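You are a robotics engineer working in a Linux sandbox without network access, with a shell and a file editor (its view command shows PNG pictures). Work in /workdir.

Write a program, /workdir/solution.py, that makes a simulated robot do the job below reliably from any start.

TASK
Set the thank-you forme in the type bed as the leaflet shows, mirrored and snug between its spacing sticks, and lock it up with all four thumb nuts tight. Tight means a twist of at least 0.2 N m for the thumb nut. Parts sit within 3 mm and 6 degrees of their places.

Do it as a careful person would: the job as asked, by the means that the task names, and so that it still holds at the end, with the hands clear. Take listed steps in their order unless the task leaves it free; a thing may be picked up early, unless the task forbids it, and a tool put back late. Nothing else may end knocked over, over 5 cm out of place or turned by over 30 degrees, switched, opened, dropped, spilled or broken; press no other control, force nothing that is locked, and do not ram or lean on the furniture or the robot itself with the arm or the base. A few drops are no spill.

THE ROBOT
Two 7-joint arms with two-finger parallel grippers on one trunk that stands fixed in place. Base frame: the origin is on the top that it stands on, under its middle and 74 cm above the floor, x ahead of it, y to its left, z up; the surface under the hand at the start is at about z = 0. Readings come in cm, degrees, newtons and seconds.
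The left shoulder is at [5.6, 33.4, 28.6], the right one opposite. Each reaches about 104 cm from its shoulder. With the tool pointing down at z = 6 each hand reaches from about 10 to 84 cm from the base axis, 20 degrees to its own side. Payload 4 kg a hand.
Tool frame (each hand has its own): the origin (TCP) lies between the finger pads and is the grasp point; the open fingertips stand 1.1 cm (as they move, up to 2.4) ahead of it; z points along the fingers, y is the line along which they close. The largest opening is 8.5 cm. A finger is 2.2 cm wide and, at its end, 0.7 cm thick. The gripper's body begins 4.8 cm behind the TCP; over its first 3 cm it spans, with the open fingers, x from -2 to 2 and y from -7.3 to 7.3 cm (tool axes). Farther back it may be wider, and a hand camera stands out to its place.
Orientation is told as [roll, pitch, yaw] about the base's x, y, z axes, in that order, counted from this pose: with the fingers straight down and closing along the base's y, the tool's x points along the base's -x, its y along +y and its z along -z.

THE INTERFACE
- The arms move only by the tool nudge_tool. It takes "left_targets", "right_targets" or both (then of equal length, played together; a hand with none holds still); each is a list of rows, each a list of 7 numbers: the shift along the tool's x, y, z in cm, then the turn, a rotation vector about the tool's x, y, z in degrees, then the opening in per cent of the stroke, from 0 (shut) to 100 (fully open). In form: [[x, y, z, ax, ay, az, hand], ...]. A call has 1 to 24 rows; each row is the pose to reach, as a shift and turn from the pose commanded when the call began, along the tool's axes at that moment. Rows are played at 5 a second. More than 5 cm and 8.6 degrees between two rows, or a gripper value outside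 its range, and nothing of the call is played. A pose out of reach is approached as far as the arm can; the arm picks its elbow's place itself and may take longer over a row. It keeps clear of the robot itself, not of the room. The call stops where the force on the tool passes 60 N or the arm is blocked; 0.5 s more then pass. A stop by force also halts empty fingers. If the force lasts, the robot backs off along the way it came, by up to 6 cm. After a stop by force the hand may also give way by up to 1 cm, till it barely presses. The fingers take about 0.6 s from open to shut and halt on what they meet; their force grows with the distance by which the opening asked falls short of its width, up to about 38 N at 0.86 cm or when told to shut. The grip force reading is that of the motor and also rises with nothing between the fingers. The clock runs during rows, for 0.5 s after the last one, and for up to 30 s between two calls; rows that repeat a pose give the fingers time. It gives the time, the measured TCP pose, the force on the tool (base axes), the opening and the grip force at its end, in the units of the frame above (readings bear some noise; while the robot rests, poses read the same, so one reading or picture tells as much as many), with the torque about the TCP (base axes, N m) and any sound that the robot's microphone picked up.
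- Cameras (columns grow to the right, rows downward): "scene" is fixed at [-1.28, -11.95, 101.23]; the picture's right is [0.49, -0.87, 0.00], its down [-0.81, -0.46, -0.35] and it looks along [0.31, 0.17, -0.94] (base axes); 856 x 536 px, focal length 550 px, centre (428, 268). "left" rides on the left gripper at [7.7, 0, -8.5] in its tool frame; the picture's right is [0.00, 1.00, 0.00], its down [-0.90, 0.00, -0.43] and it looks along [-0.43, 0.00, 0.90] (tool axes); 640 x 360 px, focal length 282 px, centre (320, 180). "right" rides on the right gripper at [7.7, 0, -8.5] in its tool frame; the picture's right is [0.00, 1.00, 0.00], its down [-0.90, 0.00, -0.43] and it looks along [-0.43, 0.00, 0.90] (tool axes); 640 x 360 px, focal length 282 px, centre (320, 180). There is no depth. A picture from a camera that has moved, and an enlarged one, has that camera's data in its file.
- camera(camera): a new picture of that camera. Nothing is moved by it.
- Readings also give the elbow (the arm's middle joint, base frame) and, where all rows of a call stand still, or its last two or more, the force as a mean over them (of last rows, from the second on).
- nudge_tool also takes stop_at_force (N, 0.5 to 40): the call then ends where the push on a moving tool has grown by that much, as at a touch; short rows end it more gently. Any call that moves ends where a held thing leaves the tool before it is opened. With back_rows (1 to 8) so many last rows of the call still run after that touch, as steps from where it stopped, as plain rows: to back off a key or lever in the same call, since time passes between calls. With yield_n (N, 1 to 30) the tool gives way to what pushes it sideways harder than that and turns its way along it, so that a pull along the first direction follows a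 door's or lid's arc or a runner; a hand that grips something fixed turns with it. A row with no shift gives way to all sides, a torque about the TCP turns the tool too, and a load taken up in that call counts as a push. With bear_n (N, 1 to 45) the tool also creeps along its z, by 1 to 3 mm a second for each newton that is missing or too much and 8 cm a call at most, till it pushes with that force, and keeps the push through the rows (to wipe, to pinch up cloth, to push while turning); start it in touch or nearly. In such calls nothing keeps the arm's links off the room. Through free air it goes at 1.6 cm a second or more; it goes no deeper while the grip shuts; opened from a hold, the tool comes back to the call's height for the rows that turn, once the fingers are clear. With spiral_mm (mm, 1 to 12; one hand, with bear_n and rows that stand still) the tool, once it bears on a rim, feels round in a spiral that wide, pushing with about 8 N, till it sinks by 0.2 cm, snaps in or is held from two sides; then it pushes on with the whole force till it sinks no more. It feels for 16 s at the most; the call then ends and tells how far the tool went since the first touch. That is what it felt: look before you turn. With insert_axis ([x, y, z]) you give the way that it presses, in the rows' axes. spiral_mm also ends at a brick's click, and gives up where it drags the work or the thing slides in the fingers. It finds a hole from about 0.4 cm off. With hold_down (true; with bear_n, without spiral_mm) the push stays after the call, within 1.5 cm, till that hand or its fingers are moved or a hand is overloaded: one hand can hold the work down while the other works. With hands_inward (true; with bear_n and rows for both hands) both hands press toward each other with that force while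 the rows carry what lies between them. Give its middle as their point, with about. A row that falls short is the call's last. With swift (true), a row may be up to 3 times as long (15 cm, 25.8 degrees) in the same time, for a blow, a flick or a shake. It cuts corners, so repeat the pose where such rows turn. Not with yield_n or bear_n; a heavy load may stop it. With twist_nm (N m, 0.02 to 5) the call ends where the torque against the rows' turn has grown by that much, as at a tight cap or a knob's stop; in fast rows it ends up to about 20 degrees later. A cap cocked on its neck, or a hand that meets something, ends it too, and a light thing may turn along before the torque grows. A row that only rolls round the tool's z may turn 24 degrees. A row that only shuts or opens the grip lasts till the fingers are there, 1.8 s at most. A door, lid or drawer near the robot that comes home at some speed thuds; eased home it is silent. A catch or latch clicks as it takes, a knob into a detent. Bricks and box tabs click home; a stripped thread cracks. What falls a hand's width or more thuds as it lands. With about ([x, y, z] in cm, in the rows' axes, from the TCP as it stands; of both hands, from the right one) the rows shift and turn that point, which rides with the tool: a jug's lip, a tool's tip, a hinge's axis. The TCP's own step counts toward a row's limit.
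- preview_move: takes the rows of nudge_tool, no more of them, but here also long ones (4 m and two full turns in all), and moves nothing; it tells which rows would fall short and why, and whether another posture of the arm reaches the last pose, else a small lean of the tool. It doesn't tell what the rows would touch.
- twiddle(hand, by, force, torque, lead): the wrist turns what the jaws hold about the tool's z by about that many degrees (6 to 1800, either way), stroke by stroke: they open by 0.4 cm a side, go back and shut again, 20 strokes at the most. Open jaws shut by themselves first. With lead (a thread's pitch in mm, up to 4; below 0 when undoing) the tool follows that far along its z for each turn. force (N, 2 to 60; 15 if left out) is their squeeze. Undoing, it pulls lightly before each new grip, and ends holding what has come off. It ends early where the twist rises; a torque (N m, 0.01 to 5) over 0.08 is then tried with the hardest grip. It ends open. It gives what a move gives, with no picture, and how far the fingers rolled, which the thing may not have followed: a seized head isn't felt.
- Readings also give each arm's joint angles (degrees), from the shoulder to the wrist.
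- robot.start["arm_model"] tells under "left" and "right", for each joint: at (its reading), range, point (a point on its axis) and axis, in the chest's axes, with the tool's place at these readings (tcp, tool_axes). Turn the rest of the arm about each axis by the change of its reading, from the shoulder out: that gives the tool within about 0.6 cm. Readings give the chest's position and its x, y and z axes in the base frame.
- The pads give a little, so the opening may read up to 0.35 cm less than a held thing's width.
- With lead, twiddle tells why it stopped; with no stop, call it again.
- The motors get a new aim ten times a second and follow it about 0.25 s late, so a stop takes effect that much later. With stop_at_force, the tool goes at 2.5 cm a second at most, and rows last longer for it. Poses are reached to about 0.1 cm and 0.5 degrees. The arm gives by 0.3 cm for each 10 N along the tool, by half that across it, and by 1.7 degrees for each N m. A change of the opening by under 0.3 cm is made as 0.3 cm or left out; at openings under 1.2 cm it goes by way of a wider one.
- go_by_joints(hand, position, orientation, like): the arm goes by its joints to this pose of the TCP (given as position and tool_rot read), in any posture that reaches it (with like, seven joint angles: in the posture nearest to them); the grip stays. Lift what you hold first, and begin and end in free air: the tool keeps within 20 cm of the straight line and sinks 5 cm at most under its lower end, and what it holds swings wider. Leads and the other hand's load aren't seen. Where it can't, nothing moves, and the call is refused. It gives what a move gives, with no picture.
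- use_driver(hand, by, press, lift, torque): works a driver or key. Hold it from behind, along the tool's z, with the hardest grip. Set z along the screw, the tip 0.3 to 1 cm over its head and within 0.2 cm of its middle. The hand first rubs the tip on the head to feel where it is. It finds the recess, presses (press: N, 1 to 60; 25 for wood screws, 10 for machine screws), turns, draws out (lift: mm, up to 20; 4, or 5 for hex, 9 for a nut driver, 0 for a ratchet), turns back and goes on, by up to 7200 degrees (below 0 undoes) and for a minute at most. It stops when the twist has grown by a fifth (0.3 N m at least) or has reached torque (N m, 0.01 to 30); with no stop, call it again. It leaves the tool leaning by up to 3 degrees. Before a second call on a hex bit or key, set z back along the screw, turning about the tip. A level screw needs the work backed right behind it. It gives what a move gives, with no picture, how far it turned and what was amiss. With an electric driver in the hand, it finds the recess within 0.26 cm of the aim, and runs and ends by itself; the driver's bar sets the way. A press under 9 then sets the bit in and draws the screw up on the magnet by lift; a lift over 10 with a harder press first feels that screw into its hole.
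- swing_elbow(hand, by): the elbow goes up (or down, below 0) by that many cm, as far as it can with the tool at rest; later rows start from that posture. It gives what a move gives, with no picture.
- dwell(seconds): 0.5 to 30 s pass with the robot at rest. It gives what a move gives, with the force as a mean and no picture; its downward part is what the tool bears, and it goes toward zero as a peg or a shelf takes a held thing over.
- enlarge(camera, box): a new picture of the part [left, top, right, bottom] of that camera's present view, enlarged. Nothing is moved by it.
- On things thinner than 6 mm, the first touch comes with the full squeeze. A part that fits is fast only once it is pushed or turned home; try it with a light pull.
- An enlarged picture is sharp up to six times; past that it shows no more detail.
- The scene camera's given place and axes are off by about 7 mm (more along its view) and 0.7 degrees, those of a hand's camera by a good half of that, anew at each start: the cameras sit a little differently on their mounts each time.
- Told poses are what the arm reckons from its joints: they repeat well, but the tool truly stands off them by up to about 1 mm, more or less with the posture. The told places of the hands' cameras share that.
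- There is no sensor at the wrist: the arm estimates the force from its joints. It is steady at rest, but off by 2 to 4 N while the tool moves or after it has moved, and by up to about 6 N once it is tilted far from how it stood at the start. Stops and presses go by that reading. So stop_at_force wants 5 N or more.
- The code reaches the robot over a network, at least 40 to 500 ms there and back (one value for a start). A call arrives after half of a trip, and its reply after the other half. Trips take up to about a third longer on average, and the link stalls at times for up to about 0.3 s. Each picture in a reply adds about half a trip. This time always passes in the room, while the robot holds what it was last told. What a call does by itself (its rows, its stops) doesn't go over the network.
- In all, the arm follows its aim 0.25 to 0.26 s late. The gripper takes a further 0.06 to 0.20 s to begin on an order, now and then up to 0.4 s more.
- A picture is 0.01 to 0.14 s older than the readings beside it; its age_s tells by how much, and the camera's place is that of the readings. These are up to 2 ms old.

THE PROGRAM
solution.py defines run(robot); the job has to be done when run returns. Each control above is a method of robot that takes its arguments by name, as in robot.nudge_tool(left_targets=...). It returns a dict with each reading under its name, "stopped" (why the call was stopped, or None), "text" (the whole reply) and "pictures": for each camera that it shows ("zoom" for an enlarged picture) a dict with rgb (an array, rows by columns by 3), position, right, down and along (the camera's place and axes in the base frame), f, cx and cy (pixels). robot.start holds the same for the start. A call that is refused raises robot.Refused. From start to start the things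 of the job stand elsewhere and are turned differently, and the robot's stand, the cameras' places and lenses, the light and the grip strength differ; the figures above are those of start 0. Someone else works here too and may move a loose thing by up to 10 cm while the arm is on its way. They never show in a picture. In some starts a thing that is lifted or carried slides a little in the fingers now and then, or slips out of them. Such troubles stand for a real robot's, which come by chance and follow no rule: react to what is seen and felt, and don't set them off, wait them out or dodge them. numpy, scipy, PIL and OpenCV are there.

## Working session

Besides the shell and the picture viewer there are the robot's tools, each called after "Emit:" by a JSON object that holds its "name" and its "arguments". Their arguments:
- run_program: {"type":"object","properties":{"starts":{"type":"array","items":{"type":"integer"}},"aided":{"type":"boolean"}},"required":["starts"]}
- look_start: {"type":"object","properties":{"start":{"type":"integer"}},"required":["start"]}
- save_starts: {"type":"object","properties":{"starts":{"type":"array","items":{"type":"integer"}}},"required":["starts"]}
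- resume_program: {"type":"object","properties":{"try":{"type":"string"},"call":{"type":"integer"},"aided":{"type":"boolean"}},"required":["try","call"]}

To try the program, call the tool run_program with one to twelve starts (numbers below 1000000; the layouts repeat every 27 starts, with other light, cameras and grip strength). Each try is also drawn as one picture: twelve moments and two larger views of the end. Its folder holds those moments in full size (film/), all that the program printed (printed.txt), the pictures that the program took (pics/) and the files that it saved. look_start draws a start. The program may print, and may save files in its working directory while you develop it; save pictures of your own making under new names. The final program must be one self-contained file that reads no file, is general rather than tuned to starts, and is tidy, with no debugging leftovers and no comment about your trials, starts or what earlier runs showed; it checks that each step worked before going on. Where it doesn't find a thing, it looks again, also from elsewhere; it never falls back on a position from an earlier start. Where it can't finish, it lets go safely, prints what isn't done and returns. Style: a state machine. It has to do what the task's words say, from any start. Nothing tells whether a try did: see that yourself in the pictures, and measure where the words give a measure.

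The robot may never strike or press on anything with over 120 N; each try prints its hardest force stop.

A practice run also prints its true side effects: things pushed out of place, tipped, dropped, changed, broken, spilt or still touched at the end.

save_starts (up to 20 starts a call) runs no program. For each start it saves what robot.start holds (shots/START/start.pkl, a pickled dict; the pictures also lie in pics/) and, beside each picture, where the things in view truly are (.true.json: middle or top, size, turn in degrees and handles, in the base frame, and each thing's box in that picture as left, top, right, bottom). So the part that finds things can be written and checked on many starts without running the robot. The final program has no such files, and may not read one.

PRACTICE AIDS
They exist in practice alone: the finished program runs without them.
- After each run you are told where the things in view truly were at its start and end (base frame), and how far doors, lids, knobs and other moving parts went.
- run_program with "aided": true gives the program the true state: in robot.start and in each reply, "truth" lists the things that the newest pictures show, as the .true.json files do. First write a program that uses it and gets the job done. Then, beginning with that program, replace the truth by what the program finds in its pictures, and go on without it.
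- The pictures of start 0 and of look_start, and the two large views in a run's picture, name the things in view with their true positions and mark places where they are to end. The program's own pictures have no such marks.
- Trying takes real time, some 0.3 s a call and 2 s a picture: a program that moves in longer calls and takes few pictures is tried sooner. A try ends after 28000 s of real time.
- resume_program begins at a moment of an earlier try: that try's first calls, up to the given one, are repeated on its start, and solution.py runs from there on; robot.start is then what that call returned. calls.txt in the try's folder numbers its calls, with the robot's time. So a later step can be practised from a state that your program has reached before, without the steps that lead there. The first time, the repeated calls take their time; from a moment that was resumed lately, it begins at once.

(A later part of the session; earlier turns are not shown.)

```bash
cd /workdir/dev && cat p2_vision.py
```

```text
# ---------------------------------------------------------------- seeing

GOOD_FIT = 0.6


class View:
    """A hand camera's picture with the camera's pose."""

    def __init__(self, picture, gap, mount_error, table_colour):
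        told = shift(*picture["position"])
        told[:3, :3] = np.transpose([picture["right"], picture["down"], picture["along"]])
        self.pose = told @ mount_error
        self.f = picture["f"]
        self.centre = np.array([picture["cx"], picture["cy"]]) - 0.5
        self.rgb = np.asarray(picture["rgb"], np.float32)
        self.log_colour = np.log(cv2.GaussianBlur(self.rgb, (0, 0), 0.8) + 4)
        self.table_colour = table_colour
        self.clear = np.pad(np.ones(np.subtract(self.rgb.shape[:2], 4), np.uint8), 2)
        for hull in finger_hulls(gap - 0.1):
            corners = self.pixels(apply(inv(CAMERA @ mount_error), hull))
            cv2.fillConvexPoly(self.clear, cv2.convexHull(corners.astype(np.int32)), 0)

    def pixels(self, local):
        return self.centre + self.f * local[..., :2] / np.maximum(local[..., 2:], 0.1)

    def project(self, points):
        return self.pixels(apply(inv(self.pose), points))

    def ground(self, pixels, z):
        """Where the rays through these pixels meet the level z."""
        flat = (np.asarray(pixels, float) - self.centre) / self.f
        rays = np.concatenate([flat, np.ones_like(flat[..., :1])], -1) @ self.pose[:3, :3].T
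        return self.pose[:3, 3] + rays * (z - self.pose[2, 3]) / np.minimum(rays[..., 2:], -0.05)

    def shows(self, points):
        return sample(self.clear, self.project(points)[None])[0] > 0

    def mask(self, kind):
        """The pixels that have the colour of this kind of thing, judged against the table's."""
        colour = self.log_colour - self.table_colour
        red, yellow = colour[..., 0] - colour[..., 1], colour[..., 1] - colour[..., 2]
        light = colour[..., 1] - np.percentile(colour[..., 1], 75)
        masks = {"bar": red > 0.55,
                 "stick": (red < -0.33) & (yellow < -0.28),
                 "nut": (yellow > 0.55) & (red > 0.1) & (red < 0.55),
                 "sort": (yellow > -0.06) & (red > -0.06) & (red < 0.2),
                 "bed": (red + yellow < -0.1) & (red > -0.33) & (light < -0.25),
                 "case": (red > 0.14) & (red < 0.55) & (yellow < 0.3),
                 "table": (np.abs(red) < 0.1) & (np.abs(yellow) < 0.14) & (light > -0.6)}
        return masks[kind].astype(np.uint8) & self.clear

    def blobs(self, kind, z):
        """The rectangle round each patch of a kind's colour at level z: pose, length, width."""
        mask = cv2.morphologyEx(self.mask(kind), cv2.MORPH_OPEN, np.ones((3, 3), np.uint8))
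        for contour in cv2.findContours(mask, cv2.RETR_EXTERNAL, cv2.CHAIN_APPROX_NONE)[0]:
            outline = self.ground(contour[:, 0], z)[:, :2].astype(np.float32)
            centre, (length, width), yaw = cv2.minAreaRect(outline)
            if width > length:
                length, width, yaw = width, length, yaw + 90
            if cv2.contourArea(outline) > max(1.5, 0.45 * length * width):
                yield shift(*centre, z) @ turn(z=yaw), length, width


def sample(image, pixels):
    pixels = np.clip(pixels, -9, 9999).astype(np.float32)
    return cv2.remap(image, pixels[..., 0], pixels[..., 1], cv2.INTER_LINEAR)


def find_edges(shape, view, local, reach):
    """Looks across each visible edge of a shape, posed in the camera's frame, for its image.

    Returns the edge points, the pixels found, the normals there, whether an edge was
    found at all, and the picture's scale in pixels to the cm."""
    points, along, face, other_face, outward, contrast = shape.edges.transpose(1, 0, 2)
    sight = inv(local)[:3, 3] - points
    pixels = view.pixels(apply(local, points))
    shown = ((sight * face).sum(1) > 0) != ((sight * other_face).sum(1) > 0)
    shown &= sample(view.clear, pixels[None])[0] > 0
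    if shown.sum() < 12:
        return None
    points, pixels = points[shown], pixels[shown]
    tangent = view.pixels(apply(local, points + 0.01 * along[shown])) - pixels
    tangent /= norm(tangent, axis=1, keepdims=True) + 1e-12
    normal = tangent[:, ::-1] * (1, -1)
    outside = view.pixels(apply(local, points + 0.01 * outward[shown])) - pixels
    normal *= np.sign((normal * outside).sum(1))[:, None]

    scale = view.f / np.median(apply(local, points)[:, 2])
    radius = np.clip(reach * scale, 2.5, 60)
    steps = np.arange(-radius - 3, radius + 3.1, 0.5)
    across = pixels[:, None] + normal[:, None] * steps[:, None]
    profile = np.mean([sample(view.rgb, across + k * tangent[:, None]) for k in (-1, 0, 1)], axis=0)
    slope = gaussian_filter1d(profile, 1.6, axis=1, order=1)
    fall = -(gaussian_filter1d(np.log(profile + 8), 2, axis=1, order=1)
             * contrast[shown, None]).sum(2) * sample(view.clear, across)
    gate = np.clip(2 * fall / (np.abs(fall).max(1, keepdims=True) + 1e-6), 0, 1)
    score = norm(slope, axis=2) * gate
    best = np.argmax((score * np.exp(-0.5 * (steps / radius) ** 2))[:, 5:-5], axis=1) + 5
    rows = np.arange(len(best))
    before, peak, after = (score[rows, best + k] for k in (-1, 0, 1))
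    fine = np.clip((after - before) / np.maximum(2 * (2 * peak - before - after), 1e-6), -1, 1)
    found = pixels + normal * (steps[best] + 0.5 * fine)[:, None]
    return points, found, normal, (fall[rows, best] > 0.012) & (peak > 0.8), scale


def fit_edges(shape, views, local_pose, spread, reach):
    """Finds the x for which the shape at local_pose(x, view) best meets the pictures' edges.

    spread is how far each part of x is expected to be from zero. Also returns the share of
    the edges that are met."""
    spread = np.asarray(spread, float)
    x = np.zeros(len(spread))
    for radius in np.geomspace(reach, 0.06, 6):
        marks = [(view, find_edges(shape, view, local_pose(x, view), radius)) for view in views]
        marks = [(view, *mark) for view, mark in marks if mark]
        if not marks:
            return x, 0.0

        def misses(guess):
            return np.concatenate([
                ((view.pixels(apply(local_pose(guess, view), points)) - found) * normal).sum(1)
                for view, points, found, normal, _, _ in marks])

        real = np.concatenate([mark[4] for mark in marks])
        scale = np.mean([mark[5] for mark in marks])
        for _ in range(4):
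            miss = misses(x)
            slopes = np.transpose([(misses(x + step) - miss) * 1e3 for step in np.diag(spread) / 1e3])
            weight = real / (1 + (miss / max(0.6, radius * scale / 3)) ** 2) * 60 * len(marks) / len(miss)
            weighted = slopes.T * weight
            x = x - spread * np.linalg.solve(weighted @ slopes + np.eye(len(x)),
                                             weighted @ miss + x / spread)
    return x, float(np.mean(real / (1 + (misses(x) / max(1.2, 0.045 * scale)) ** 4)))


LYING = (1, 1, 0.02, 0.05, 0.05, 10)
ANY_LEVEL = (1, 1, 0.5, 3, 3, 10)


def fit(shape, pose, views, spread=LYING, reach=0.5):
    """The thing of this shape that the views show near the given pose."""
    x, quality = fit_edges(shape, views, lambda x, view: inv(view.pose) @ pose @ motion(x),
                           spread, reach)
    return Thing(shape, pose @ motion(x), quality)


def best_fit(shape, poses, views, spread=LYING, reach=0.5):
    return max((fit(shape, pose, views, spread, reach) for pose in poses),
               key=lambda thing: thing.quality)


def find_bed(view):
    """The bed's pose, or None. Its studs, which stand out on the plate, tell which way it lies."""
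    def stud_contrast(pose):
        patches = [apply(pose, np.add(list(product(np.linspace(-0.6, 0.6, 9), repeat=2)), stud)
                         @ np.eye(2, 3) + (0, 0, STUD_Z - 0.8)) for stud in STUDS]
        return np.median([sample(spots, view.project(patch)[None]).max() for patch in patches])

    spots = cv2.morphologyEx(view.log_colour[..., 2], cv2.MORPH_TOPHAT, np.ones((11, 11)))
    for pose, length, width in view.blobs("bed", PLATE_Z):
        if 17 < length < 25 and 14 < width < 23:
            beds = [fit(BED, pose @ turn(z=yaw) @ shift(*-BED_MIDDLE), [view],
                        (2, 2, 0.5, 0.4, 0.4, 10), 1.5) for yaw in range(0, 360, 90)]
            poses = [bed.pose for bed in beds if bed.quality > GOOD_FIT]
            best = max(poses, key=stud_contrast, default=None)
            if best is not None and stud_contrast(best) > 0.2:
                return shift(*best[:2, 3]) @ turn(z=heading(best[:, 0]))
    return None


def find_plain_parts(view, floor):
    """The sticks, bars and nuts that lie flat. floor(pose) is the level that they lie on."""
    things = []
    for shape in (STICK, BAR, NUT):
        for pose, length, width in view.blobs(shape.kind, shape.size[2] / 2):
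            if -1 < length - shape.size[0] < 2.2 and -0.6 < width - shape.size[1] < 2:
                pose[:3, 3] = view.ground(view.project(pose[:3, 3]), floor(pose) + pose[2, 3])
                ways = [pose, pose @ turn(z=180)] if shape is BAR else [pose]
                things.append(best_fit(shape, ways, [view]))
    return [thing for thing in things if thing.quality > GOOD_FIT]


def face_picture(shape, scale):
    """A sort's face, wood bright and glyph dark, at so many pixels to the cm."""
    size = np.floor(shape.size[:2] * scale).astype(int)
    face = np.ones(size[::-1] * 8, np.float32)
    cv2.fillPoly(face, [np.round((ring * scale + size / 2) * 8 - 0.5).astype(np.int32)
                        for ring in shape.glyph], 0)
    return cv2.GaussianBlur(cv2.resize(face, tuple(size), interpolation=cv2.INTER_AREA), (0, 0), 0.6)


def match_glyphs(view, centre, radius, floor, scale=9):
    """Compares the view within a radius with the face of each sort, turned every way.

    For each place that looks like a sort, yields the rival matches there, the best first."""
    level = floor(shift(*centre[:2])) + SORT_HEIGHT - RELIEF / 2
    ticks = np.arange(-radius - 2, radius + 2, 1 / scale)
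    grid = np.stack([*np.meshgrid(ticks, ticks), np.zeros((len(ticks),) * 2)], -1)
    green = cv2.GaussianBlur(view.rgb[..., 1], (0, 0), 0.4 * view.f / view.pose[2, 3] / scale)
    faces = {shape: face_picture(shape, scale) for shape in SORTS.values()}
    wood = view.mask("sort").astype(np.float32)
    matches = []
    for yaw in range(0, 180, 5):
        plane = shift(*centre[:2], level) @ turn(z=yaw)
        pixels = view.pixels(apply(inv(view.pose) @ plane, grid))
        plan = sample(green, pixels)
        patch = np.ones((2 * scale,) * 2, np.uint8)
        likely = ((cv2.blur(sample(wood, pixels), (3 * scale,) * 2) > 0.06)
                  & (cv2.erode(plan, patch) < 0.7 * cv2.dilate(plan, patch))
                  & (cv2.erode(sample(view.clear, pixels), patch) > 0))
        for (shape, face), half_turns in product(faces.items(), (0, 1)) if likely.any() else ():
            score = cv2.matchTemplate(plan, np.rot90(face, 2 * half_turns).copy(), cv2.TM_CCOEFF_NORMED)
            for row, column in np.argwhere((score > 0.55) & (score == cv2.dilate(score, None))):
                if likely[row + face.shape[0] // 2, column + face.shape[1] // 2]:
                    y, x = ticks[[row, column]] + (np.array(face.shape) - 1) / 2 / scale
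                    matches.append(Thing(shape, plane @ shift(x, y) @ turn(z=180 * half_turns),
                                         score[row, column]))
    matches.sort(key=lambda match: -match.quality)
    while matches:
        first, rivals = matches[0], {}
        for match in matches:
            if apart(match.pose, first.pose) < 1 and match.quality > first.quality - 0.12:
                rivals.setdefault((match.shape, match.pose[:3, 0] @ first.pose[:3, 0] > 0), match)
        matches = [match for match in matches if apart(match.pose, first.pose) > 2]
        yield list(rivals.values())[:4]


def find_sorts(view, centre, radius, floor):
    """The sorts that stand face up within a radius, told apart by their glyphs."""
    things = []
    for rivals in match_glyphs(view, centre, radius, floor):
        fits = []
        for match in rivals:
            pose = match.pose.copy()
            base = floor(pose)
            pose[:3, 3] = view.ground(view.project(pose[:3, 3]), base + SORT_HEIGHT - RELIEF / 2)
            pose[2, 3] = base + SORT_HEIGHT / 2
            thing = fit(match.shape, pose, [view], reach=0.15)
            fits.append((thing.quality + match.quality, thing))
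        things.append(max(fits, key=lambda pair: pair[0])[1])
    return [thing for thing in things if thing.quality > GOOD_FIT
            and view.shows(apply(thing.pose, thing.shape.corners[1::2])).all()]
```

```bash
cd /workdir/dev && cat p3_arm.py
```

```text
# ---------------------------------------------------------------- moving

SHOULDERS = {"left": np.array([6, 33, 28.6]), "right": np.array([6, -33, 28.6])}
WRIST = (0, 0, -31)
WRIST_REACH = (25.8, 71.8)
ROLL_MARGIN = 14

# Balls that cover the hand, in the tool's frame: x, y, z, radius.
HAND_BALLS = np.array([(0, 0, 0, 1.5), (0, 3.2, -2.5, 2.2), (0, -3.2, -2.5, 2.2),
                       (0, 4.8, -6.3, 2.5), (0, -4.8, -6.3, 2.5), (0, 0, -9, 4), (0, 0, -15, 4.7),
                       (0, 0, -22, 4.7), (0, 0, -30, 6), (8, 0, -9.5, 3.2),
                       (5.5, 2.5, -17, 3), (5.5, -2.5, -17, 3)])
# The robot's mast, its foot, its bracket and the arms' columns: pose, size, rounding.
ROBOT_BOXES = [(shift(), (0, 0, 200), 3), (shift(), (0, 0, 8), 5.3), (shift(-1.5, 0, 9), (18, 5.5, 3), 0),
               *((shift(*shoulder[:2]), (0, 0, 60), 5.5) for shoulder in SHOULDERS.values())]
# The room that the leaflet on its stand and the wall behind it may take, in the bed's frame.
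ROOM_BOXES = [(shift(10, -9) @ turn(x=31) @ shift(0, -5, 15), (54, 10, 31), 0),
              (shift(0, -86), (400, 100, 400), 0)]


def lean_and_yaw(tool):
    """Splits a tool's orientation into a turn about the vertical and a lean that follows it."""
    axis = np.cross((0, 0, -1), tool[:3, 2])
    lean = axis / (norm(axis) + 1e-12) * np.degrees(np.arctan2(norm(axis), -tool[2, 2]))
    return lean, heading(-(turn(*-lean) @ tool)[:, 0])


def raised(pose, height):
    return shift(z=height) @ pose


class Rig:
    """The robot with its newest readings."""

    def __init__(self, robot):
        self.robot = robot
        self.readings = robot.start
        self.obstacles = list(ROBOT_BOXES)
        self.arms = [Arm(self, "left"), Arm(self, "right")]

    def call(self, control, **arguments):
        try:
            reply = getattr(self.robot, control)(**arguments)
        except self.robot.Refused as refusal:
            raise Trouble(f"{control} was refused: {refusal}") from refusal
        if "left_position" in reply:
            self.readings = reply
        return reply


class Arm:
    def __init__(self, rig, name):
        self.rig, self.name = rig, name
        self.shoulder = SHOULDERS[name]
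        self.side = np.sign(self.shoulder[1])
        self.opening = STROKE
        self.parked = False
        self.mount_error = np.eye(4)
        self.table_colour = None

    def reading(self, name):
        return np.array(self.rig.readings[f"{self.name}_{name}"], float)

    @property
    def other(self):
        return next(arm for arm in self.rig.arms if arm is not self)

    @property
    def gap(self):
        return float(self.reading("finger_gap"))

    @property
    def pose(self):
        roll, pitch, yaw = self.reading("tool_rot")
        return shift(*self.reading("position")) @ turn(z=yaw) @ turn(y=pitch) @ turn(x=roll) @ DOWN

    def bearing(self, tool):
        return heading(apply(tool, WRIST) - self.shoulder)

    def roll(self, tool):
        """The last joint's turn from its middle at this pose, with the elbow up."""
        return wrap(lean_and_yaw(tool)[1] - self.bearing(tool) - 180)

    def clearance(self, tool):
        """The least distance of the hand and forearm from the robot, the leaflet and the wall."""
        forearm = np.linspace(self.shoulder, apply(tool, WRIST), 8)[3:] + (0, 0, 8)
        centres = np.vstack([apply(tool, HAND_BALLS[:, :3]), forearm])
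        radii = np.r_[HAND_BALLS[:, 3], [4.5] * len(forearm)]
        gaps = [box_distance(centres, pose, size) - rounding
                for pose, size, rounding in self.rig.obstacles]
        return np.min(np.array(gaps) - radii)

    def reaches(self, tool):
        stretch = norm(apply(tool, WRIST) - self.shoulder)
        return (WRIST_REACH[0] < stretch < WRIST_REACH[1] and abs(self.bearing(tool)) < 115
                and norm((apply(tool, WRIST) - self.shoulder)[:2]) > 22
                and abs(self.roll(tool)) < 180 - ROLL_MARGIN and self.clearance(tool) > 0.5)

    @property
    def holding(self):
        return self.opening == 0 and self.gap > 0.7

    def rows(self, poses):
        here = self.pose
        return {f"{self.name}_targets": [[*between(here, pose).tolist(), 100 * self.opening / STROKE]
                                         for pose in poses]}

    def play(self, poses, **options):
        """Runs through the poses and comes to rest. Returns why it stopped early, or None."""
        for first in range(0, len(poses), 20):
            part = poses[first:first + 20]
            reply = self.rig.call("nudge_tool", **self.rows(part + part[-1:] * 2), **options)
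            if reply["stopped"]:
                return reply["stopped"]
        return None

    def line(self, *goals, step=2.0, **options):
        """Goes straight to each goal in turn. Returns why it stopped early, or None."""
        poses = [self.pose]
        for goal in goals:
            start, way = poses[-1], between(poses[-1], goal)
            count = int(max(norm(way[:3]) / step, norm(way[3:]) / 7)) + 1
            poses += [start @ motion(way * (k + 1) / count) for k in range(count)]
        return self.play(poses[1:], **options)

    def feel(self, goal, force=6, step=0.4):
        """Goes straight toward the goal, and tells whether a touch ended the move."""
        return bool(self.line(goal, step=step, stop_at_force=force))

    def feel_round(self):
        """Bears down lightly and feels round in a spiral until the held part sinks."""
        self.rig.call("nudge_tool", **self.rows([self.pose] * 3), bear_n=6, spiral_mm=4)

    def set_fingers(self, opening):
        opening = float(np.clip(opening, 0, STROKE))
        if opening != self.opening:
            self.opening = opening
            self.play([self.pose])

    def sweep(self, start, start_roll, goal, step):
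        """Poses from start to goal that keep off the shoulder and the last joint's stops."""
        (lean_a, yaw_a), (lean_b, _) = lean_and_yaw(start), lean_and_yaw(goal)
        wrist_a, wrist_b = apply(start, WRIST) - self.shoulder, apply(goal, WRIST) - self.shoulder
        nearest = min(norm(wrist_a[:2]), norm(wrist_b[:2]), WRIST_REACH[0] + 1)
        poses, last = [start], start
        for part in np.linspace(0, 1, 241)[1:]:
            wrist = wrist_a + (wrist_b - wrist_a) * part
            wrist[:2] *= max(1, nearest / norm(wrist[:2]))
            yaw = heading(wrist) + 180 + start_roll + (self.roll(goal) - start_roll) * part
            pose = (shift(*(self.shoulder + wrist)) @ turn(*(lean_a + (lean_b - lean_a) * part))
                    @ turn(z=yaw) @ DOWN @ inv(shift(*WRIST)))
            pose[2, 3] = start[2, 3] + (goal[2, 3] - start[2, 3]) * part
            way = between(poses[-1], pose)
            if norm(way[:3]) > step or norm(way[3:]) > 7.5:
                poses.append(last)
            last = pose
        return poses[1:] + [goal]

    def route(self, goal, step):
        """A clear way to the goal: straight, or else round by the open table ahead."""
        start = self.pose
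        joint = -self.side * self.reading("joint angles")[6]
        roll = joint + wrap(self.roll(start) - joint)
        needed = min(0.3, self.clearance(start) - 0.2)
        direct = self.sweep(start, roll, goal, step)
        if min(map(self.clearance, direct)) > needed:
            return direct
        middle = (start[:3, 3] + goal[:3, 3]) / 2
        for pull, rise in product((0.5, 1), (0, 10)):
            hub = shift(*(middle + pull * ((28, self.side * 10, middle[2]) - middle) + (0, 0, rise)))
            ends = [np.clip(self.roll(end) + self.bearing(end) - self.bearing(hub), -160, 160)
                    for end in (start, goal)]
            a, b = (hub @ turn(z=self.bearing(hub) + 180 + end) @ DOWN for end in ends)
            poses = (self.sweep(start, roll, a, step) + self.sweep(a, ends[0], b, step)
                     + self.sweep(b, ends[1], goal, step))
            if min(map(self.clearance, poses)) > needed:
                return poses
        raise Trouble("there is no clear way for the arm")

    def travel(self, goal, step=4.5):
        """Goes through free air to the goal, with the other arm out of the way."""
        if not self.other.parked:
            self.other.park()
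        self.parked = False
        self.fly(goal, step)

    def fly(self, goal, step=4.5):
        self.raise_elbow()
        for _ in range(2):
            stopped = self.play(self.route(goal, step))
            if stopped:
                raise Trouble(stopped)
            self.raise_elbow()
            error = between(self.pose, goal)
            if norm(error[:3]) < 0.6 and norm(error[3:]) < 3:
                return
        raise Trouble("the arm fell short")

    def raise_elbow(self):
        """Brings the elbow back over the line from shoulder to wrist if it has drifted off."""
        along = (apply(self.pose, WRIST) - self.shoulder)[:2]
        elbow = (self.reading("elbow") - self.shoulder)[:2]
        if abs(along[0] * elbow[1] - along[1] * elbow[0]) / norm(along) > 10:
            self.rig.call("swing_elbow", hand=self.name, by=30)

    def park(self):
        """Folds the arm away on its own side."""
        poses = [shift(*self.shoulder[:2], 20) @ turn(z=self.side * bearing) @ shift(29)
                 @ turn(z=180 + roll) @ DOWN for bearing in (70, 45, 20, 0, -20)
                 for roll in sorted((-110, 0, 110), key=lambda roll: abs(roll - self.roll(self.pose)))]
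        self.fly(next((pose for pose in poses if self.reaches(pose)), poses[-1]))
        self.parked = True

    def look(self, points=None):
        """Takes a picture, enlarged to the given points if there are any."""
        if points is None:
            picture = self.rig.call("camera", camera=self.name)["pictures"][self.name]
        else:
            local = apply(inv(self.pose @ CAMERA @ self.mount_error), points)
            pixels = np.clip(PICTURE / 2 + FOCAL * local[:, :2] / np.maximum(local[:, 2:], 1), 0, PICTURE)
            half = PICTURE / 2 * np.clip(((np.ptp(pixels, axis=0) + 24) / PICTURE).max(), 0.2, 1)
            centre = np.clip((pixels.min(0) + pixels.max(0)) / 2, half, PICTURE - half)
            box = np.round(np.r_[centre - half, centre + half]).astype(int).tolist()
            picture = self.rig.call("enlarge", camera=self.name, box=box)["pictures"]["zoom"]
        view = View(picture, self.gap, self.mount_error, self.table_colour)
        if view.table_colour is None:
            colours = view.log_colour[view.clear > 0]
            view.table_colour = np.median(colours[colours[:, 1] > np.median(colours[:, 1])]
                                          @ (np.eye(3) - [[0], [1], [0]]), axis=0)
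        return view
```

```bash
cd /workdir/dev && sed -n 1,330p p4_job.py
```

```text
# ---------------------------------------------------------------- the job

# Where to look for parts, in the bed's frame.
SURVEY = [(36, 10), (8, 32), (-14, 6), (-16, 28), (-37, 26), (-36, 2)]
HOVER = 3
LOOK_HEIGHT = 8       # of the hand over its grip when it looks at a part
CARRY_HEIGHT = 4.6    # of a carried part's foot over the table
SNUG = 0.12           # how far past touching a push is aimed; the arm gives by that much
THREAD = 0.6          # how far a nut runs down its stud
NUT_TORQUE = 0.4
MOST_TRIES, MOST_TROUBLES = 12, 8


def around(point, radius):
    return np.add(point, np.c_[circle(radius, corners=8), np.zeros(8)])


def twins(shape, pose):
    """The poses in which a part looks the same as in this one."""
    step = {"stick": 180, "nut": 30}.get(shape.kind, 360)
    return [pose @ turn(z=yaw) for yaw in range(0, 360, step)]


def deviation(shape, pose, goal):
    """How far a part is from a goal, as a shift and a turn in the goal's axes."""
    if shape is NUT:
        pose = pose @ turn(z=-heading((inv(goal) @ pose)[:, 0]))
    if shape.name in (STICK.name, "H", "O") and pose[:3, 0] @ goal[:3, 0] < 0:
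        pose = pose @ turn(z=180)
    return between(goal, pose)


def foot(shape, pose):
    return apply(pose, shape.corners)[:, 2].min()


@dataclass
class Grip:
    """A way to hold a part: its pose in the tool's frame, and its width between the pads."""
    cost: float
    held: np.ndarray
    width: float

    def tool(self, pose):
        return pose @ inv(self.held)


def grips(thing, tip_height, square):
    """Ways to grip a thing from above, with the fingertips so high over its foot.

    A square grip is upright, in the middle and across the thing's own y."""
    shape, pose = thing.shape, thing.pose
    if shape is NUT:
        jaws = [(0, heading(pose[:, 0]) + yaw, shape.size[0]) for yaw in range(0, 180, 30)]
    else:
        jaws = [(12 * (axis != 1), heading(pose[:, axis]), shape.size[axis]) for axis in ([1] if square else range(3))
                if abs(pose[2, axis]) < 0.7 and shape.size[axis] < STROKE - 1]
    leans = [0] if square else range(-30, 36, 5)
    offsets = (0, 2.5, -2.5) if shape.size[0] > STROKE and not square else [0]
    found = []
    for (cost, yaw, width), side, lean, offset in product(jaws, (-90, 90), leans, offsets):
        height = foot(shape, pose) + max(tip_height, 0.2 + 1.1 * abs(np.sin(np.radians(lean))))
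        tool = (shift(*pose[:2, 3], height) @ turn(z=yaw + side) @ shift(offset) @ turn(y=lean)
                @ DOWN @ shift(z=-fingertip(width)))
        found.append(Grip(cost + abs(lean) + 6 * abs(offset), inv(tool) @ pose, width))
    return found


def finger_room(tool, opening, boxes):
    """The least distance of the fingers' lower parts from the boxes."""
    y, z = opening / 2, fingertip(opening)
    points = apply(tool, [(x, side * (y + out), z - up) for x in np.linspace(-1.1, 1.1, 5) for side in (-1, 1)
                          for out, up in ((0, 0), (0.75, 0), (0.75, 1.6), (1.6, 2.7))])
    return min(box_distance(points, *box).min() for box in boxes)


@dataclass
class Transfer:
    """A planned move of the present thing, and the state that ends it."""
    arm: Arm
    grip: Grip
    opening: float
    goal: np.ndarray
    finish: object


class Job:
    """The state machine. Each state is a method that returns the next one."""

    def __init__(self, robot):
        self.rig = Rig(robot)
        self.arm = self.rig.arms[0]
        self.slots = leaflet_slots()
        self.bed = self.case = None
        self.things, self.survey_views = [], []
        self.slot = self.thing = self.transfer = self.lost_at = None
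        self.troubles = 0

    def run(self):
        state = self.find_bed
        while state:
            try:
                state = state()
            except Trouble as trouble:
                print(f"{state.__name__}: {trouble}")
                self.troubles += 1
                if state == self.finish:
                    break
                state = self.recover if self.troubles < MOST_TROUBLES else self.finish
        left = [slot.label for slot in self.slots if not slot.done]
        print(f"Not done: {', '.join(left)}." if left else "The forme is set and locked up.")

    # ---- what is known of the table

    def floor(self, pose):
        """The level of the surface under a pose."""
        if self.in_bed(pose):
            return PLATE_Z
        return CASE_Z if self.case and box_distance((*pose[:2, 3], 0), self.case.pose, CASE.size) < 0 else 0.0

    def in_bed(self, pose):
        return bool(np.all(np.abs((inv(self.bed) @ pose)[:2, 3] - BED_MIDDLE[:2]) < BED.size[:2] / 2))

    def boxes(self, pose):
        """What stands round a pose, the present thing apart."""
        boxes = [(self.bed @ place, size) for place, size in BED_BOXES]
        boxes += [(self.bed @ slot.pose, slot.shape.size) for slot in self.slots if slot.filled]
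        boxes += [(thing.pose, thing.shape.size) for thing in self.things if thing is not self.thing]
        boxes = [box for box in boxes if apart(box[0], pose) < 16]
        if self.case:
            boxes += [(self.case.pose @ place, size) for place, size in CASE_BOXES]
        return boxes + [(self.bed @ shift(*BED_MIDDLE[:2]), BED.size)]

    def remember(self, seen):
        for thing in seen:
            if not any(slot.filled and slot.shape is thing.shape and apart(self.bed @ slot.pose, thing.pose) < 1
                       for slot in self.slots):
                self.things = [old for old in self.things if apart(old.pose, thing.pose) > 1.1] + [thing]

    def free_spots(self, thing):
        """Poses on bare table between a thing and the bed, the nearest first."""
        shape = thing.shape
        bare = [(view, view.mask("table")) for view in self.survey_views]
        grid = np.array(list(product(np.linspace(-1, 1, 9), repeat=3))) * (shape.size / 2 + 2.5)
        places = sorted(product(np.arange(12, 60, 3.0), np.arange(-45, 50, 3.0)), key=lambda place: norm(
            place - thing.pose[:2, 3]) + 0.5 * norm(place - apply(self.bed, BED_MIDDLE)[:2]))
        for place, yaw in product(places, (0, 45, -45, 90)):
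            pose = turn(z=yaw) @ thing.pose
            pose[:3, 3] = *place, thing.pose[2, 3] - foot(shape, thing.pose)
            area = apply(pose, grid) * (1, 1, 0)
            boxes = self.boxes(pose) + [box[:2] for box in self.rig.obstacles]
            if (all(box_distance(area + (0, 0, 0.7), *box).min() > 0.6 for box in boxes)
                    and np.any([sample(mask, view.project(area)[None])[0] for view, mask in bare], axis=0).all()):
                yield pose

    # ---- looking

    def look_at(self, point, height, arms=None, yaws=range(0, 360, 30)):
        """Brings a camera over the point, as squarely as the arms allow."""
        options = []
        for arm, yaw, lean, ahead, aside in product(arms or self.rig.arms, yaws, (0, 12, -12, 24, -24),
                                                    (0.15, 0.4), (0, 0.35, -0.35)):
            outward = heading(point - arm.shoulder)
            attitude = turn(z=outward) @ turn(y=lean) @ turn(z=yaw - outward) @ DOWN
            sight = apply(turn(z=yaw), (ahead, aside, -1))
            x, y, z = sight @ (attitude @ CAMERA)[:3, :3]
            if abs(x / z) < 0.55 and -0.12 < y / z < 0.1:
                tool = shift(*(point - sight * height - apply(attitude, CAMERA[:3, 3]))) @ attitude
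                cost = (60 * norm(sight[:2]) + abs(lean) + 15 * (arm is not self.arm)
                        + abs(arm.roll(tool) - arm.roll(arm.pose)) / 20)
                options.append((cost, arm, tool))
        for _, arm, tool in sorted(options, key=lambda option: option[0]):
            if arm.reaches(tool):
                self.arm, arm.opening = arm, STROKE
                arm.travel(tool)
                return
        raise Trouble("no camera can be brought there")

    def look_at_bed(self):
        """Takes a picture from where the hand is, and renews the bed's pose from it."""
        view = self.arm.look(apply(self.bed, BED_MIDDLE + BED.corners))
        bed = fit(BED, self.bed @ shift(z=-self.bed[2, 3]), [view], (0.1, 0.1, 0.03, 0.02, 0.02, 0.1), 0.3)
        if bed.quality < 0.35:
            raise Trouble("the bed is not where it was")
        self.bed = shift(*bed.pose[:3, 3]) @ turn(z=heading(bed.pose[:, 0]))
        return view

    def scan(self, point, height, radius, sorts):
        """Looks down on the table round a point and notes what lies there."""
        self.look_at(point, height)
        view = self.arm.look(around(point, radius))
        self.survey_views = self.survey_views[-11:] + [view]
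        for pose, length, width in view.blobs("case", 0):
            if abs(length - CASE.size[0]) < 3 and abs(width - CASE.size[1]) < 3:
                case = best_fit(CASE, [pose, pose @ turn(z=90)], [view], reach=2)
                if case.quality > GOOD_FIT and view.shows(apply(case.pose, CASE.edges[:, 0])).mean() > 0.76:
                    self.case = case
        seen = find_plain_parts(view, self.floor)
        for rivals in islice(match_glyphs(view, point, radius, self.floor), 24) if sorts else ():
            place = rivals[0].pose[:3, 3]
            seen += find_sorts(self.arm.look(around(place, 3.5)), place, 1.5, self.floor)
        self.remember(thing for thing in seen if min(box_distance(thing.pose[:3, 3], *box[:2])
                                                     for box in self.rig.obstacles) > -2)

    def see_again(self, view, thing):
        """The thing as the view shows it near its known pose, or None."""
        shape = thing.shape
        if shape.kind == "sort":
            seen = [sort for sort in find_sorts(view, thing.pose[:3, 3], 1.2, self.floor) if sort.shape is shape]
            seen = seen[0] if seen else None
        else:
            ways = [thing.pose, thing.pose @ turn(z=180)] if shape is BAR else [thing.pose]
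            seen = best_fit(shape, ways, [view])
        if seen is None or seen.quality < GOOD_FIT:
            return None
        if shape.name != "H" or self.in_bed(seen.pose):
            seen.pose = thing.pose @ motion(deviation(shape, seen.pose, thing.pose))
        return seen

    def measure_hold(self):
        """Sees how the thing sits in the fingers. Tells whether it has stayed as it was gripped."""
        arm, grip, shape = self.arm, self.transfer.grip, self.thing.shape
        if not arm.holding:
            raise Trouble(f"the {shape.name} has left the fingers")
        tool = arm.pose
        view = arm.look(apply(tool @ grip.held, 1.2 * shape.corners))
        pads = shift(z=fingertip(grip.width) - 0.5)
        x, quality = fit_edges(shape, [view],
                               lambda x, view: inv(view.pose) @ tool @ pads @ motion(x) @ inv(pads) @ grip.held,
                               (0.3, 0.03, 0.3, 0.3, 5, 0.3), 0.5)
        self.hold = x, quality
        slid = quality < 0.4 or abs(x[2]) > 0.3 or abs(x[4]) > 4
        if not slid:
            x, quality = fit_edges(shape, [view],
                                   lambda x, view: inv(view.pose) @ tool @ pads @ motion(x) @ inv(pads) @ grip.held,
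                                   (0.3, 0.03, 0.005, 0.1, 0.1, 0.2), 0.25)
        if quality > 0.4:
            grip.held = pads @ motion(x) @ inv(pads) @ grip.held
        return not slid

    # ---- planning

    def plan(self, thing, options, goals, finish, slack=0.35):
        """The cheapest Transfer that takes the thing to one of the goals, or None."""
        def workable(arm, tool):
            return arm.reaches(tool) and arm.reaches(raised(tool, LOOK_HEIGHT))

        picks, boxes = [], self.boxes(thing.pose)
        for grip in options:
            tool = grip.tool(thing.pose)
            arms = [arm for arm in self.rig.arms if workable(arm, tool)]
            spare = next((spare for spare in (1.4, 0.9, 0.5)
                          if arms and finger_room(tool, grip.width + spare, boxes) > 0.08), None)
            if spare:
                picks += [(grip.cost - 15 * spare + 6 * (arm is not self.arm) + abs(arm.roll(tool)) ** 3 / 4e5
                           + 6 * max(0, 3 - arm.clearance(tool)), arm, grip, grip.width + spare) for arm in arms]
        for goal in goals if picks else ():
            boxes = self.boxes(goal)
            moves = [(cost + abs(arm.roll(grip.tool(twin))) ** 3 / 4e5, Transfer(arm, grip, opening, twin, finish))
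                     for cost, arm, grip, opening in picks for twin in twins(thing.shape, goal)]
            for _, move in sorted(moves, key=lambda pair: pair[0]):
                tool = move.grip.tool(move.goal)
                if workable(move.arm, tool) and finger_room(tool, move.grip.width + 2 * slack, boxes) > 0.05:
                    return move
        return None

    def plan_fitting(self, thing):
        """The move that ends with the thing in its slot."""
        shape, goal = thing.shape, self.bed @ self.slot.pose
        if shape is BAR:
            return self.plan(thing, grips(thing, 0.7, True),
                             [raised(goal, drop) for drop in (0.9, 1.8)], self.lay_bar)
        if shape is NUT:
            return self.plan(thing, grips(thing, 0.45, True), [goal], self.start_nut)
        options = grips(thing, STICK.size[2] + 0.14, True)
        for grip in options:
            grip.held = grip.held @ shift(-0.2)
        return self.plan(thing, options, [goal], self.slide_sort)

    def plan_approach(self, thing):
        """The move that brings the thing to where it can be fitted from."""
        shape = thing.shape
        options = grips(thing, 0.75 if shape.kind == "sort" else 0.3, False)
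        if shape.kind in ("sort", "stick"):
            offsets = [(0.08, 1.5)] if shape is STICK else [(0.3, 1.5), (0.3, 2.5), (1.6, 1.5), (1.6, 3.9)]
            goals = [self.bed @ self.slot.pose @ shift(*offset) for offset in offsets]

            def onward(moved):
                return self.plan(moved, options, goals, self.put_down)
        else:
            onward = self.plan_fitting
        spots = (spot for spot in self.free_spots(thing) if onward(Thing(shape, spot)))
        return onward(thing) or self.plan(thing, options, islice(spots, 40), self.put_down)

    def before_slot(self, thing):
        """Whether a sort or stick stands on the plate, ready to be slid into its slot."""
        x, y, z, *turned = deviation(thing.shape, thing.pose, self.bed @ self.slot.pose)
        return -0.4 < x < 2.5 and -0.4 < y < 4.6 and abs(z) < 0.3 and norm(turned) < 12

    # ---- states

    def find_bed(self):
        for arm in self.rig.arms:
            self.bed = find_bed(arm.look())
            if self.bed is not None:
                return self.calibrate
        for bearing, arm in product((25, 0, 50), self.rig.arms):
            for yaw in (60, 100):
                arm.fly(shift(*arm.shoulder[:2], 34) @ turn(z=-arm.side * bearing) @ shift(30)
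                        @ turn(z=-arm.side * (yaw - bearing / 2)) @ turn(y=-12) @ DOWN)
                self.bed = find_bed(arm.look())
                if self.bed is not None:
                    return self.calibrate
        raise Trouble("the bed is not to be seen")

    def calibrate(self):
        self.rig.obstacles = ROBOT_BOXES + [(self.bed @ pose, *rest) for pose, *rest in ROOM_BOXES]
        for arm in self.rig.arms[::-1]:
            middle = shift(*apply(self.bed, BED_MIDDLE))
            rolls = np.array([-135, -80, -25, 25, 80, 135]) * (1 if arm.roll(arm.pose) < 0 else -1)
            views = []
            for roll, aside, height in zip(rolls, (8, -8, 8, -8, 8, -8), (20, 10, 20, 10, 10, 20)):
                poses = [middle @ turn(z=arm.bearing(middle)) @ turn(y=-lean) @ turn(z=180 + roll)
                         @ shift(2, y, height) @ DOWN for lean in (0, 8, -8, 16) for y in (aside, -aside, 0)]
                pose = next(filter(arm.reaches, poses), None)
                if pose is not None:
                    arm.travel(pose)
                    views.append(arm.look(apply(self.bed, BED_MIDDLE + 1.1 * BED.corners)))
            x, quality = fit_edges(
                BED, views, lambda x, view: inv(view.pose @ motion(x[6:])) @ self.bed @ motion(x),
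```

```bash
cd /workdir/dev && sed -n 331,600p p4_job.py
```

```text
                (2, 2, 0.01, 0.02, 0.02, 5, 0.4, 0.4, 0.6, 0.4, 0.4, 0.4), 1.5)
            if len(views) < 3 or quality < GOOD_FIT:
                raise Trouble("the cameras could not be calibrated on the bed")
            self.bed = self.bed @ motion(x * (1, 1, 0, 0, 0, 1, *[0] * 6))
            arm.mount_error = arm.mount_error @ motion(x[6:])
            rim = apply(self.bed, BED_MIDDLE + (BED.edges[:, 0] - BED_MIDDLE) * (1.25, 1.25, 0))
            colours = np.vstack([sample(view.log_colour, view.project(rim)[None])[0][view.shows(rim)]
                                 for view in views])
            arm.table_colour = np.median(colours - colours[:, 1:2], axis=0)
            self.arm = arm
        return self.survey

    def survey(self):
        for spot in SURVEY:
            self.scan(apply(self.bed, (*spot, 0)), 34, 17 if spot[0] > BED_X else 30, spot[0] > BED_X)
        return self.next_step

    def next_step(self):
        self.thing = self.lost_at = None
        self.slot = next((slot for slot in self.slots if not slot.done), None)
        if self.slot is None:
            return self.finish
        return self.choose

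    def choose(self):
        """Settles on the part for the present slot and on its next move."""
        self.slot.tries += 1
        if self.slot.tries > MOST_TRIES:
            return self.finish
        if self.slot.filled:
            return self.tighten
        candidates = [thing for thing in self.things if thing.shape is self.slot.shape]
        for self.thing in sorted(candidates, key=lambda thing: apart(thing.pose, self.bed @ self.slot.pose)):
            if self.thing.shape.kind in ("sort", "stick") and self.before_slot(self.thing):
                if self.thing.shape is STICK:
                    return self.push_stick
                self.transfer = self.plan_fitting(self.thing)
            else:
                self.transfer = self.plan_approach(self.thing)
            if self.transfer:
                return self.pick
        return self.search

    def search(self):
        """Looks for the missing part: where it was lost, then over the whole table."""
        shape = self.slot.shape
        self.things = [thing for thing in self.things if thing.shape is not shape]
        aside = apply(turn(z=140 * self.slot.tries), (5, 0, 0))
        spots = [apply(self.bed, (*spot, 0)) + aside for spot in SURVEY + [BED_MIDDLE[:2]]]
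        if self.lost_at is not None:
            spots = sorted(spots + [self.lost_at], key=lambda spot: norm(spot - self.lost_at))
        for spot in spots:
            self.scan(spot, 30, 18, shape.kind == "sort")
            if any(thing.shape is shape for thing in self.things):
                break
        return self.choose

    def lose(self, place):
        self.things = [thing for thing in self.things if thing is not self.thing]
        self.lost_at = np.array([*place[:2, 3], 0])
        return self.search

    def pick(self):
        thing, grip = self.thing, self.transfer.grip
        arm = self.arm = self.transfer.arm
        arm.opening = self.transfer.opening
        arm.travel(raised(grip.tool(thing.pose), LOOK_HEIGHT))
        if self.in_bed(thing.pose):
            self.look_at_bed()
        arm.line(raised(grip.tool(thing.pose), HOVER))
        seen = self.see_again(arm.look(apply(thing.pose, thing.shape.corners * (1 + 1.6 / thing.shape.size))), thing)
        if seen is None:
            return self.lose(thing.pose)
        change = between(thing.pose, seen.pose)
        thing.pose = seen.pose
        if norm(change[:3]) > 0.5 or norm(change[3:]) > 5:
            return self.choose
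        tool = grip.tool(thing.pose)
        if arm.line(raised(tool, 2.2), tool, step=0.4, stop_at_force=8):
            raise Trouble("the fingers met something on their way down")
        arm.set_fingers(0)
        if abs(arm.gap - grip.width) > 0.35:
            arm.set_fingers(self.transfer.opening)
            raise Trouble(f"the fingers did not close squarely on the {thing.shape.name}")
        grip.held = shift(*between(arm.pose, tool)[:3] * (1, 0, 1)) @ grip.held
        return self.slide_sort if self.transfer.finish == self.slide_sort else self.carry

    def carry(self):
        """Takes the thing over its goal, just clear of all that stands on the way."""
        arm, shape, goal = self.arm, self.thing.shape, self.transfer.goal
        stopped = arm.line(raised(arm.pose, CARRY_HEIGHT - foot(shape, arm.pose @ self.transfer.grip.held)), step=1.2)
        if stopped:
            raise Trouble(stopped)
        arm.travel(raised(self.transfer.grip.tool(goal), CARRY_HEIGHT - foot(shape, goal)), step=2.5)
        self.measure_hold()
        return self.transfer.finish

    def let_go(self, slack=0.35):
        arm = self.arm
        self.thing.pose = self.transfer.goal
        arm.set_fingers(self.transfer.grip.width + 2 * slack)
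        arm.line(raised(arm.pose, 2), raised(arm.pose, LOOK_HEIGHT))

    def put_down(self):
        tool = self.transfer.grip.tool(self.transfer.goal)
        self.arm.feel(raised(tool, -0.06))
        self.let_go()
        return self.choose

    def slide_sort(self):
        """Sets the sort against its neighbour and the stick above its line, with a light push."""
        arm, grip = self.arm, self.transfer.grip
        goal = self.transfer.goal = self.bed @ self.slot.pose
        ahead = between(goal, self.thing.pose)[1]
        way = [self.thing.pose @ shift(z=0.12), goal @ shift(0.25, ahead, 0.12), goal @ shift(0.25, 0.1, 0.08),
               goal @ shift(-SNUG, 0.05, 0.06), goal @ shift(-SNUG, -SNUG, 0.05), goal @ shift(-SNUG / 2, -SNUG / 2)]
        arm.line(*map(grip.tool, way), step=0.4, stop_at_force=10)
        self.let_go()
        return self.check

    def push_stick(self):
        """Pushes the stick up to the line above it and along to the side fence, with shut fingers."""
        def pusher(x, y, z, yaw):
            return self.bed @ self.slot.pose @ shift(x, y, z + fingertip(0) - 0.25) @ turn(z=yaw) @ DOWN

        end, side = STICK.size[0] / 2 + 1.1, STICK.size[1] / 2 + 0.72
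        ways = [(arm, yaw) for arm in (self.arm, self.arm.other) for yaw in (0, 180)
                if all(arm.reaches(pusher(x, 2, z, yaw)) for x in (0, end) for z in (0, LOOK_HEIGHT))]
        if not ways:
            raise Trouble("no hand reaches the stick")
        arm, yaw = min(ways, key=lambda way: (way[0] is not self.arm, abs(
            way[0].roll(pusher(0, 0, 0, way[1])) - way[0].roll(way[0].pose))))
        self.arm = arm
        arm.opening = 4.0
        arm.travel(pusher(0, 1, LOOK_HEIGHT, yaw))
        seen = self.see_again(self.look_at_bed(), self.thing)
        if seen is None:
            return self.lose(self.thing.pose)
        x, y = np.maximum(deviation(STICK, seen.pose, self.bed @ self.slot.pose)[:2], 0) + 0.5
        arm.set_fingers(0)
        across, along = ((0, side + y), (0, side - SNUG)), ((end + x, 0.5), (end - SNUG, 0.5))
        for start, stop in (across, along):
            if arm.line(pusher(*start, 3, yaw)) or arm.feel(pusher(*start, 0, yaw)):
                raise Trouble("the fingers met something on their way down")
            arm.feel(pusher(*stop, 0, yaw), 8, step=0.3)
            arm.line(pusher(*start, 0, yaw), pusher(*start, 3, yaw), step=1.2)
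        self.thing.pose = self.bed @ self.slot.pose
        arm.opening = 4.0
        arm.line(pusher(0, 0, LOOK_HEIGHT, yaw), step=3)
        return self.check

    def thread_on(self):
        """Lowers the held part over the tips of its studs."""
        arm, shape, grip = self.arm, self.thing.shape, self.transfer.grip
        self.look_at_bed()
        goal = self.bed @ self.slot.pose
        if shape is NUT:
            goal = goal @ turn(z=heading((inv(goal) @ arm.pose @ grip.held)[:, 0]))
        touch = raised(grip.tool(goal), STUD_Z - foot(shape, goal))
        arm.feel(raised(touch, 0.35), 8)
        arm.feel(raised(touch, -0.55), 8, step=0.15)
        if arm.pose[2, 3] > touch[2, 3] - 0.3:
            arm.feel_round()
        if arm.pose[2, 3] > touch[2, 3] - 0.3 or apart(arm.pose, touch) > 0.5:
            raise Trouble(f"the {shape.name} did not go onto its stud")

    def lay_bar(self):
        """Threads the bar onto its studs as far as the fingers have room, and lets it slide home."""
        arm = self.arm
        self.thread_on()
        arm.feel(raised(arm.pose, self.transfer.grip.tool(self.transfer.goal)[2, 3] - arm.pose[2, 3]), 8, step=0.2)
        self.transfer.goal = self.bed @ self.slot.pose
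        self.let_go(0.2)
        return self.check

    def start_nut(self):
        """Sets the nut on its stud, down to where the thread begins."""
        self.thread_on()
        self.let_go()
        return self.check

    def tighten(self):
        """Spins the nut down its thread until it takes the torque."""
        loose = Thing(NUT, raised(self.bed @ self.slot.pose, THREAD))
        ways = [(arm, grip.tool(loose.pose)) for arm in self.rig.arms for grip in grips(loose, 0.35, True)]
        self.arm, tool = self.handiest(ways)
        arm = self.arm
        arm.opening = NUT.size[0] + 0.8
        arm.travel(raised(tool, LOOK_HEIGHT))
        if arm.line(raised(tool, 2)) or arm.feel(tool, 8):
            raise Trouble("the fingers met something on their way down")
        for _ in range(5):
            stopped = self.rig.call("twiddle", hand=arm.name, by=1800, lead=1, torque=NUT_TORQUE)["stopped"]
            arm.opening = arm.gap
            if stopped:
                break
        arm.line(raised(arm.pose, 2), raised(arm.pose, LOOK_HEIGHT))
        self.slot.tight = "torque asked" in (stopped or "")
        return self.check

    def handiest(self, ways):
        ways = [(arm, tool) for arm, tool in ways if arm.reaches(tool) and arm.reaches(raised(tool, LOOK_HEIGHT))]
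        if not ways:
            raise Trouble("no hand reaches there")
        return min(ways, key=lambda way: (way[0] is not self.arm, abs(way[0].roll(way[1]) - way[0].roll(way[0].pose))))

    def check(self):
        """Sees whether the part sits in its slot."""
        slot = self.slot
        self.look_at_bed()
        goal = self.bed @ slot.pose
        view = self.arm.look(apply(goal, slot.shape.corners * (1 + 1.6 / slot.shape.size)))
        if slot.shape is NUT:
            seen = best_fit(NUT, [goal, raised(goal, THREAD)], [view], (0.04, 0.04, 0.5, 0.1, 0.1, 1), 0.3)
        else:
            seen = fit(slot.shape, goal, [view], reach=0.3)
        error = deviation(slot.shape, seen.pose, goal)
        self.checked = error
        slot.filled = seen.quality > 0.45 and norm(error[:2]) < 0.2 and norm(error[3:]) < 3
        slot.tight = slot.tight and slot.filled and error[2] < THREAD / 2
        if not slot.filled:
            return self.lose(goal)
        self.things = [thing for thing in self.things if thing is not self.thing]
        return self.next_step

    def recover(self):
        """Frees the hand after a trouble and takes the step up again."""
        arm = self.arm
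        if arm.holding:
            self.transfer.goal, self.transfer.finish = self.thing.pose, self.put_down
            return self.carry
        place = arm.pose
        arm.line(raised(place, max(0, 11 - place[2, 3])))
        arm.set_fingers(STROKE)
        if self.slot is None:
            return self.find_bed
        return self.lose(place)

    def finish(self):
        """Takes both hands away, open."""
        for arm in (self.arm, self.arm.other):
            if not arm.parked:
                arm.opening = STROKE
                arm.park()
        return None


def run(robot):
    Job(robot).run()
```

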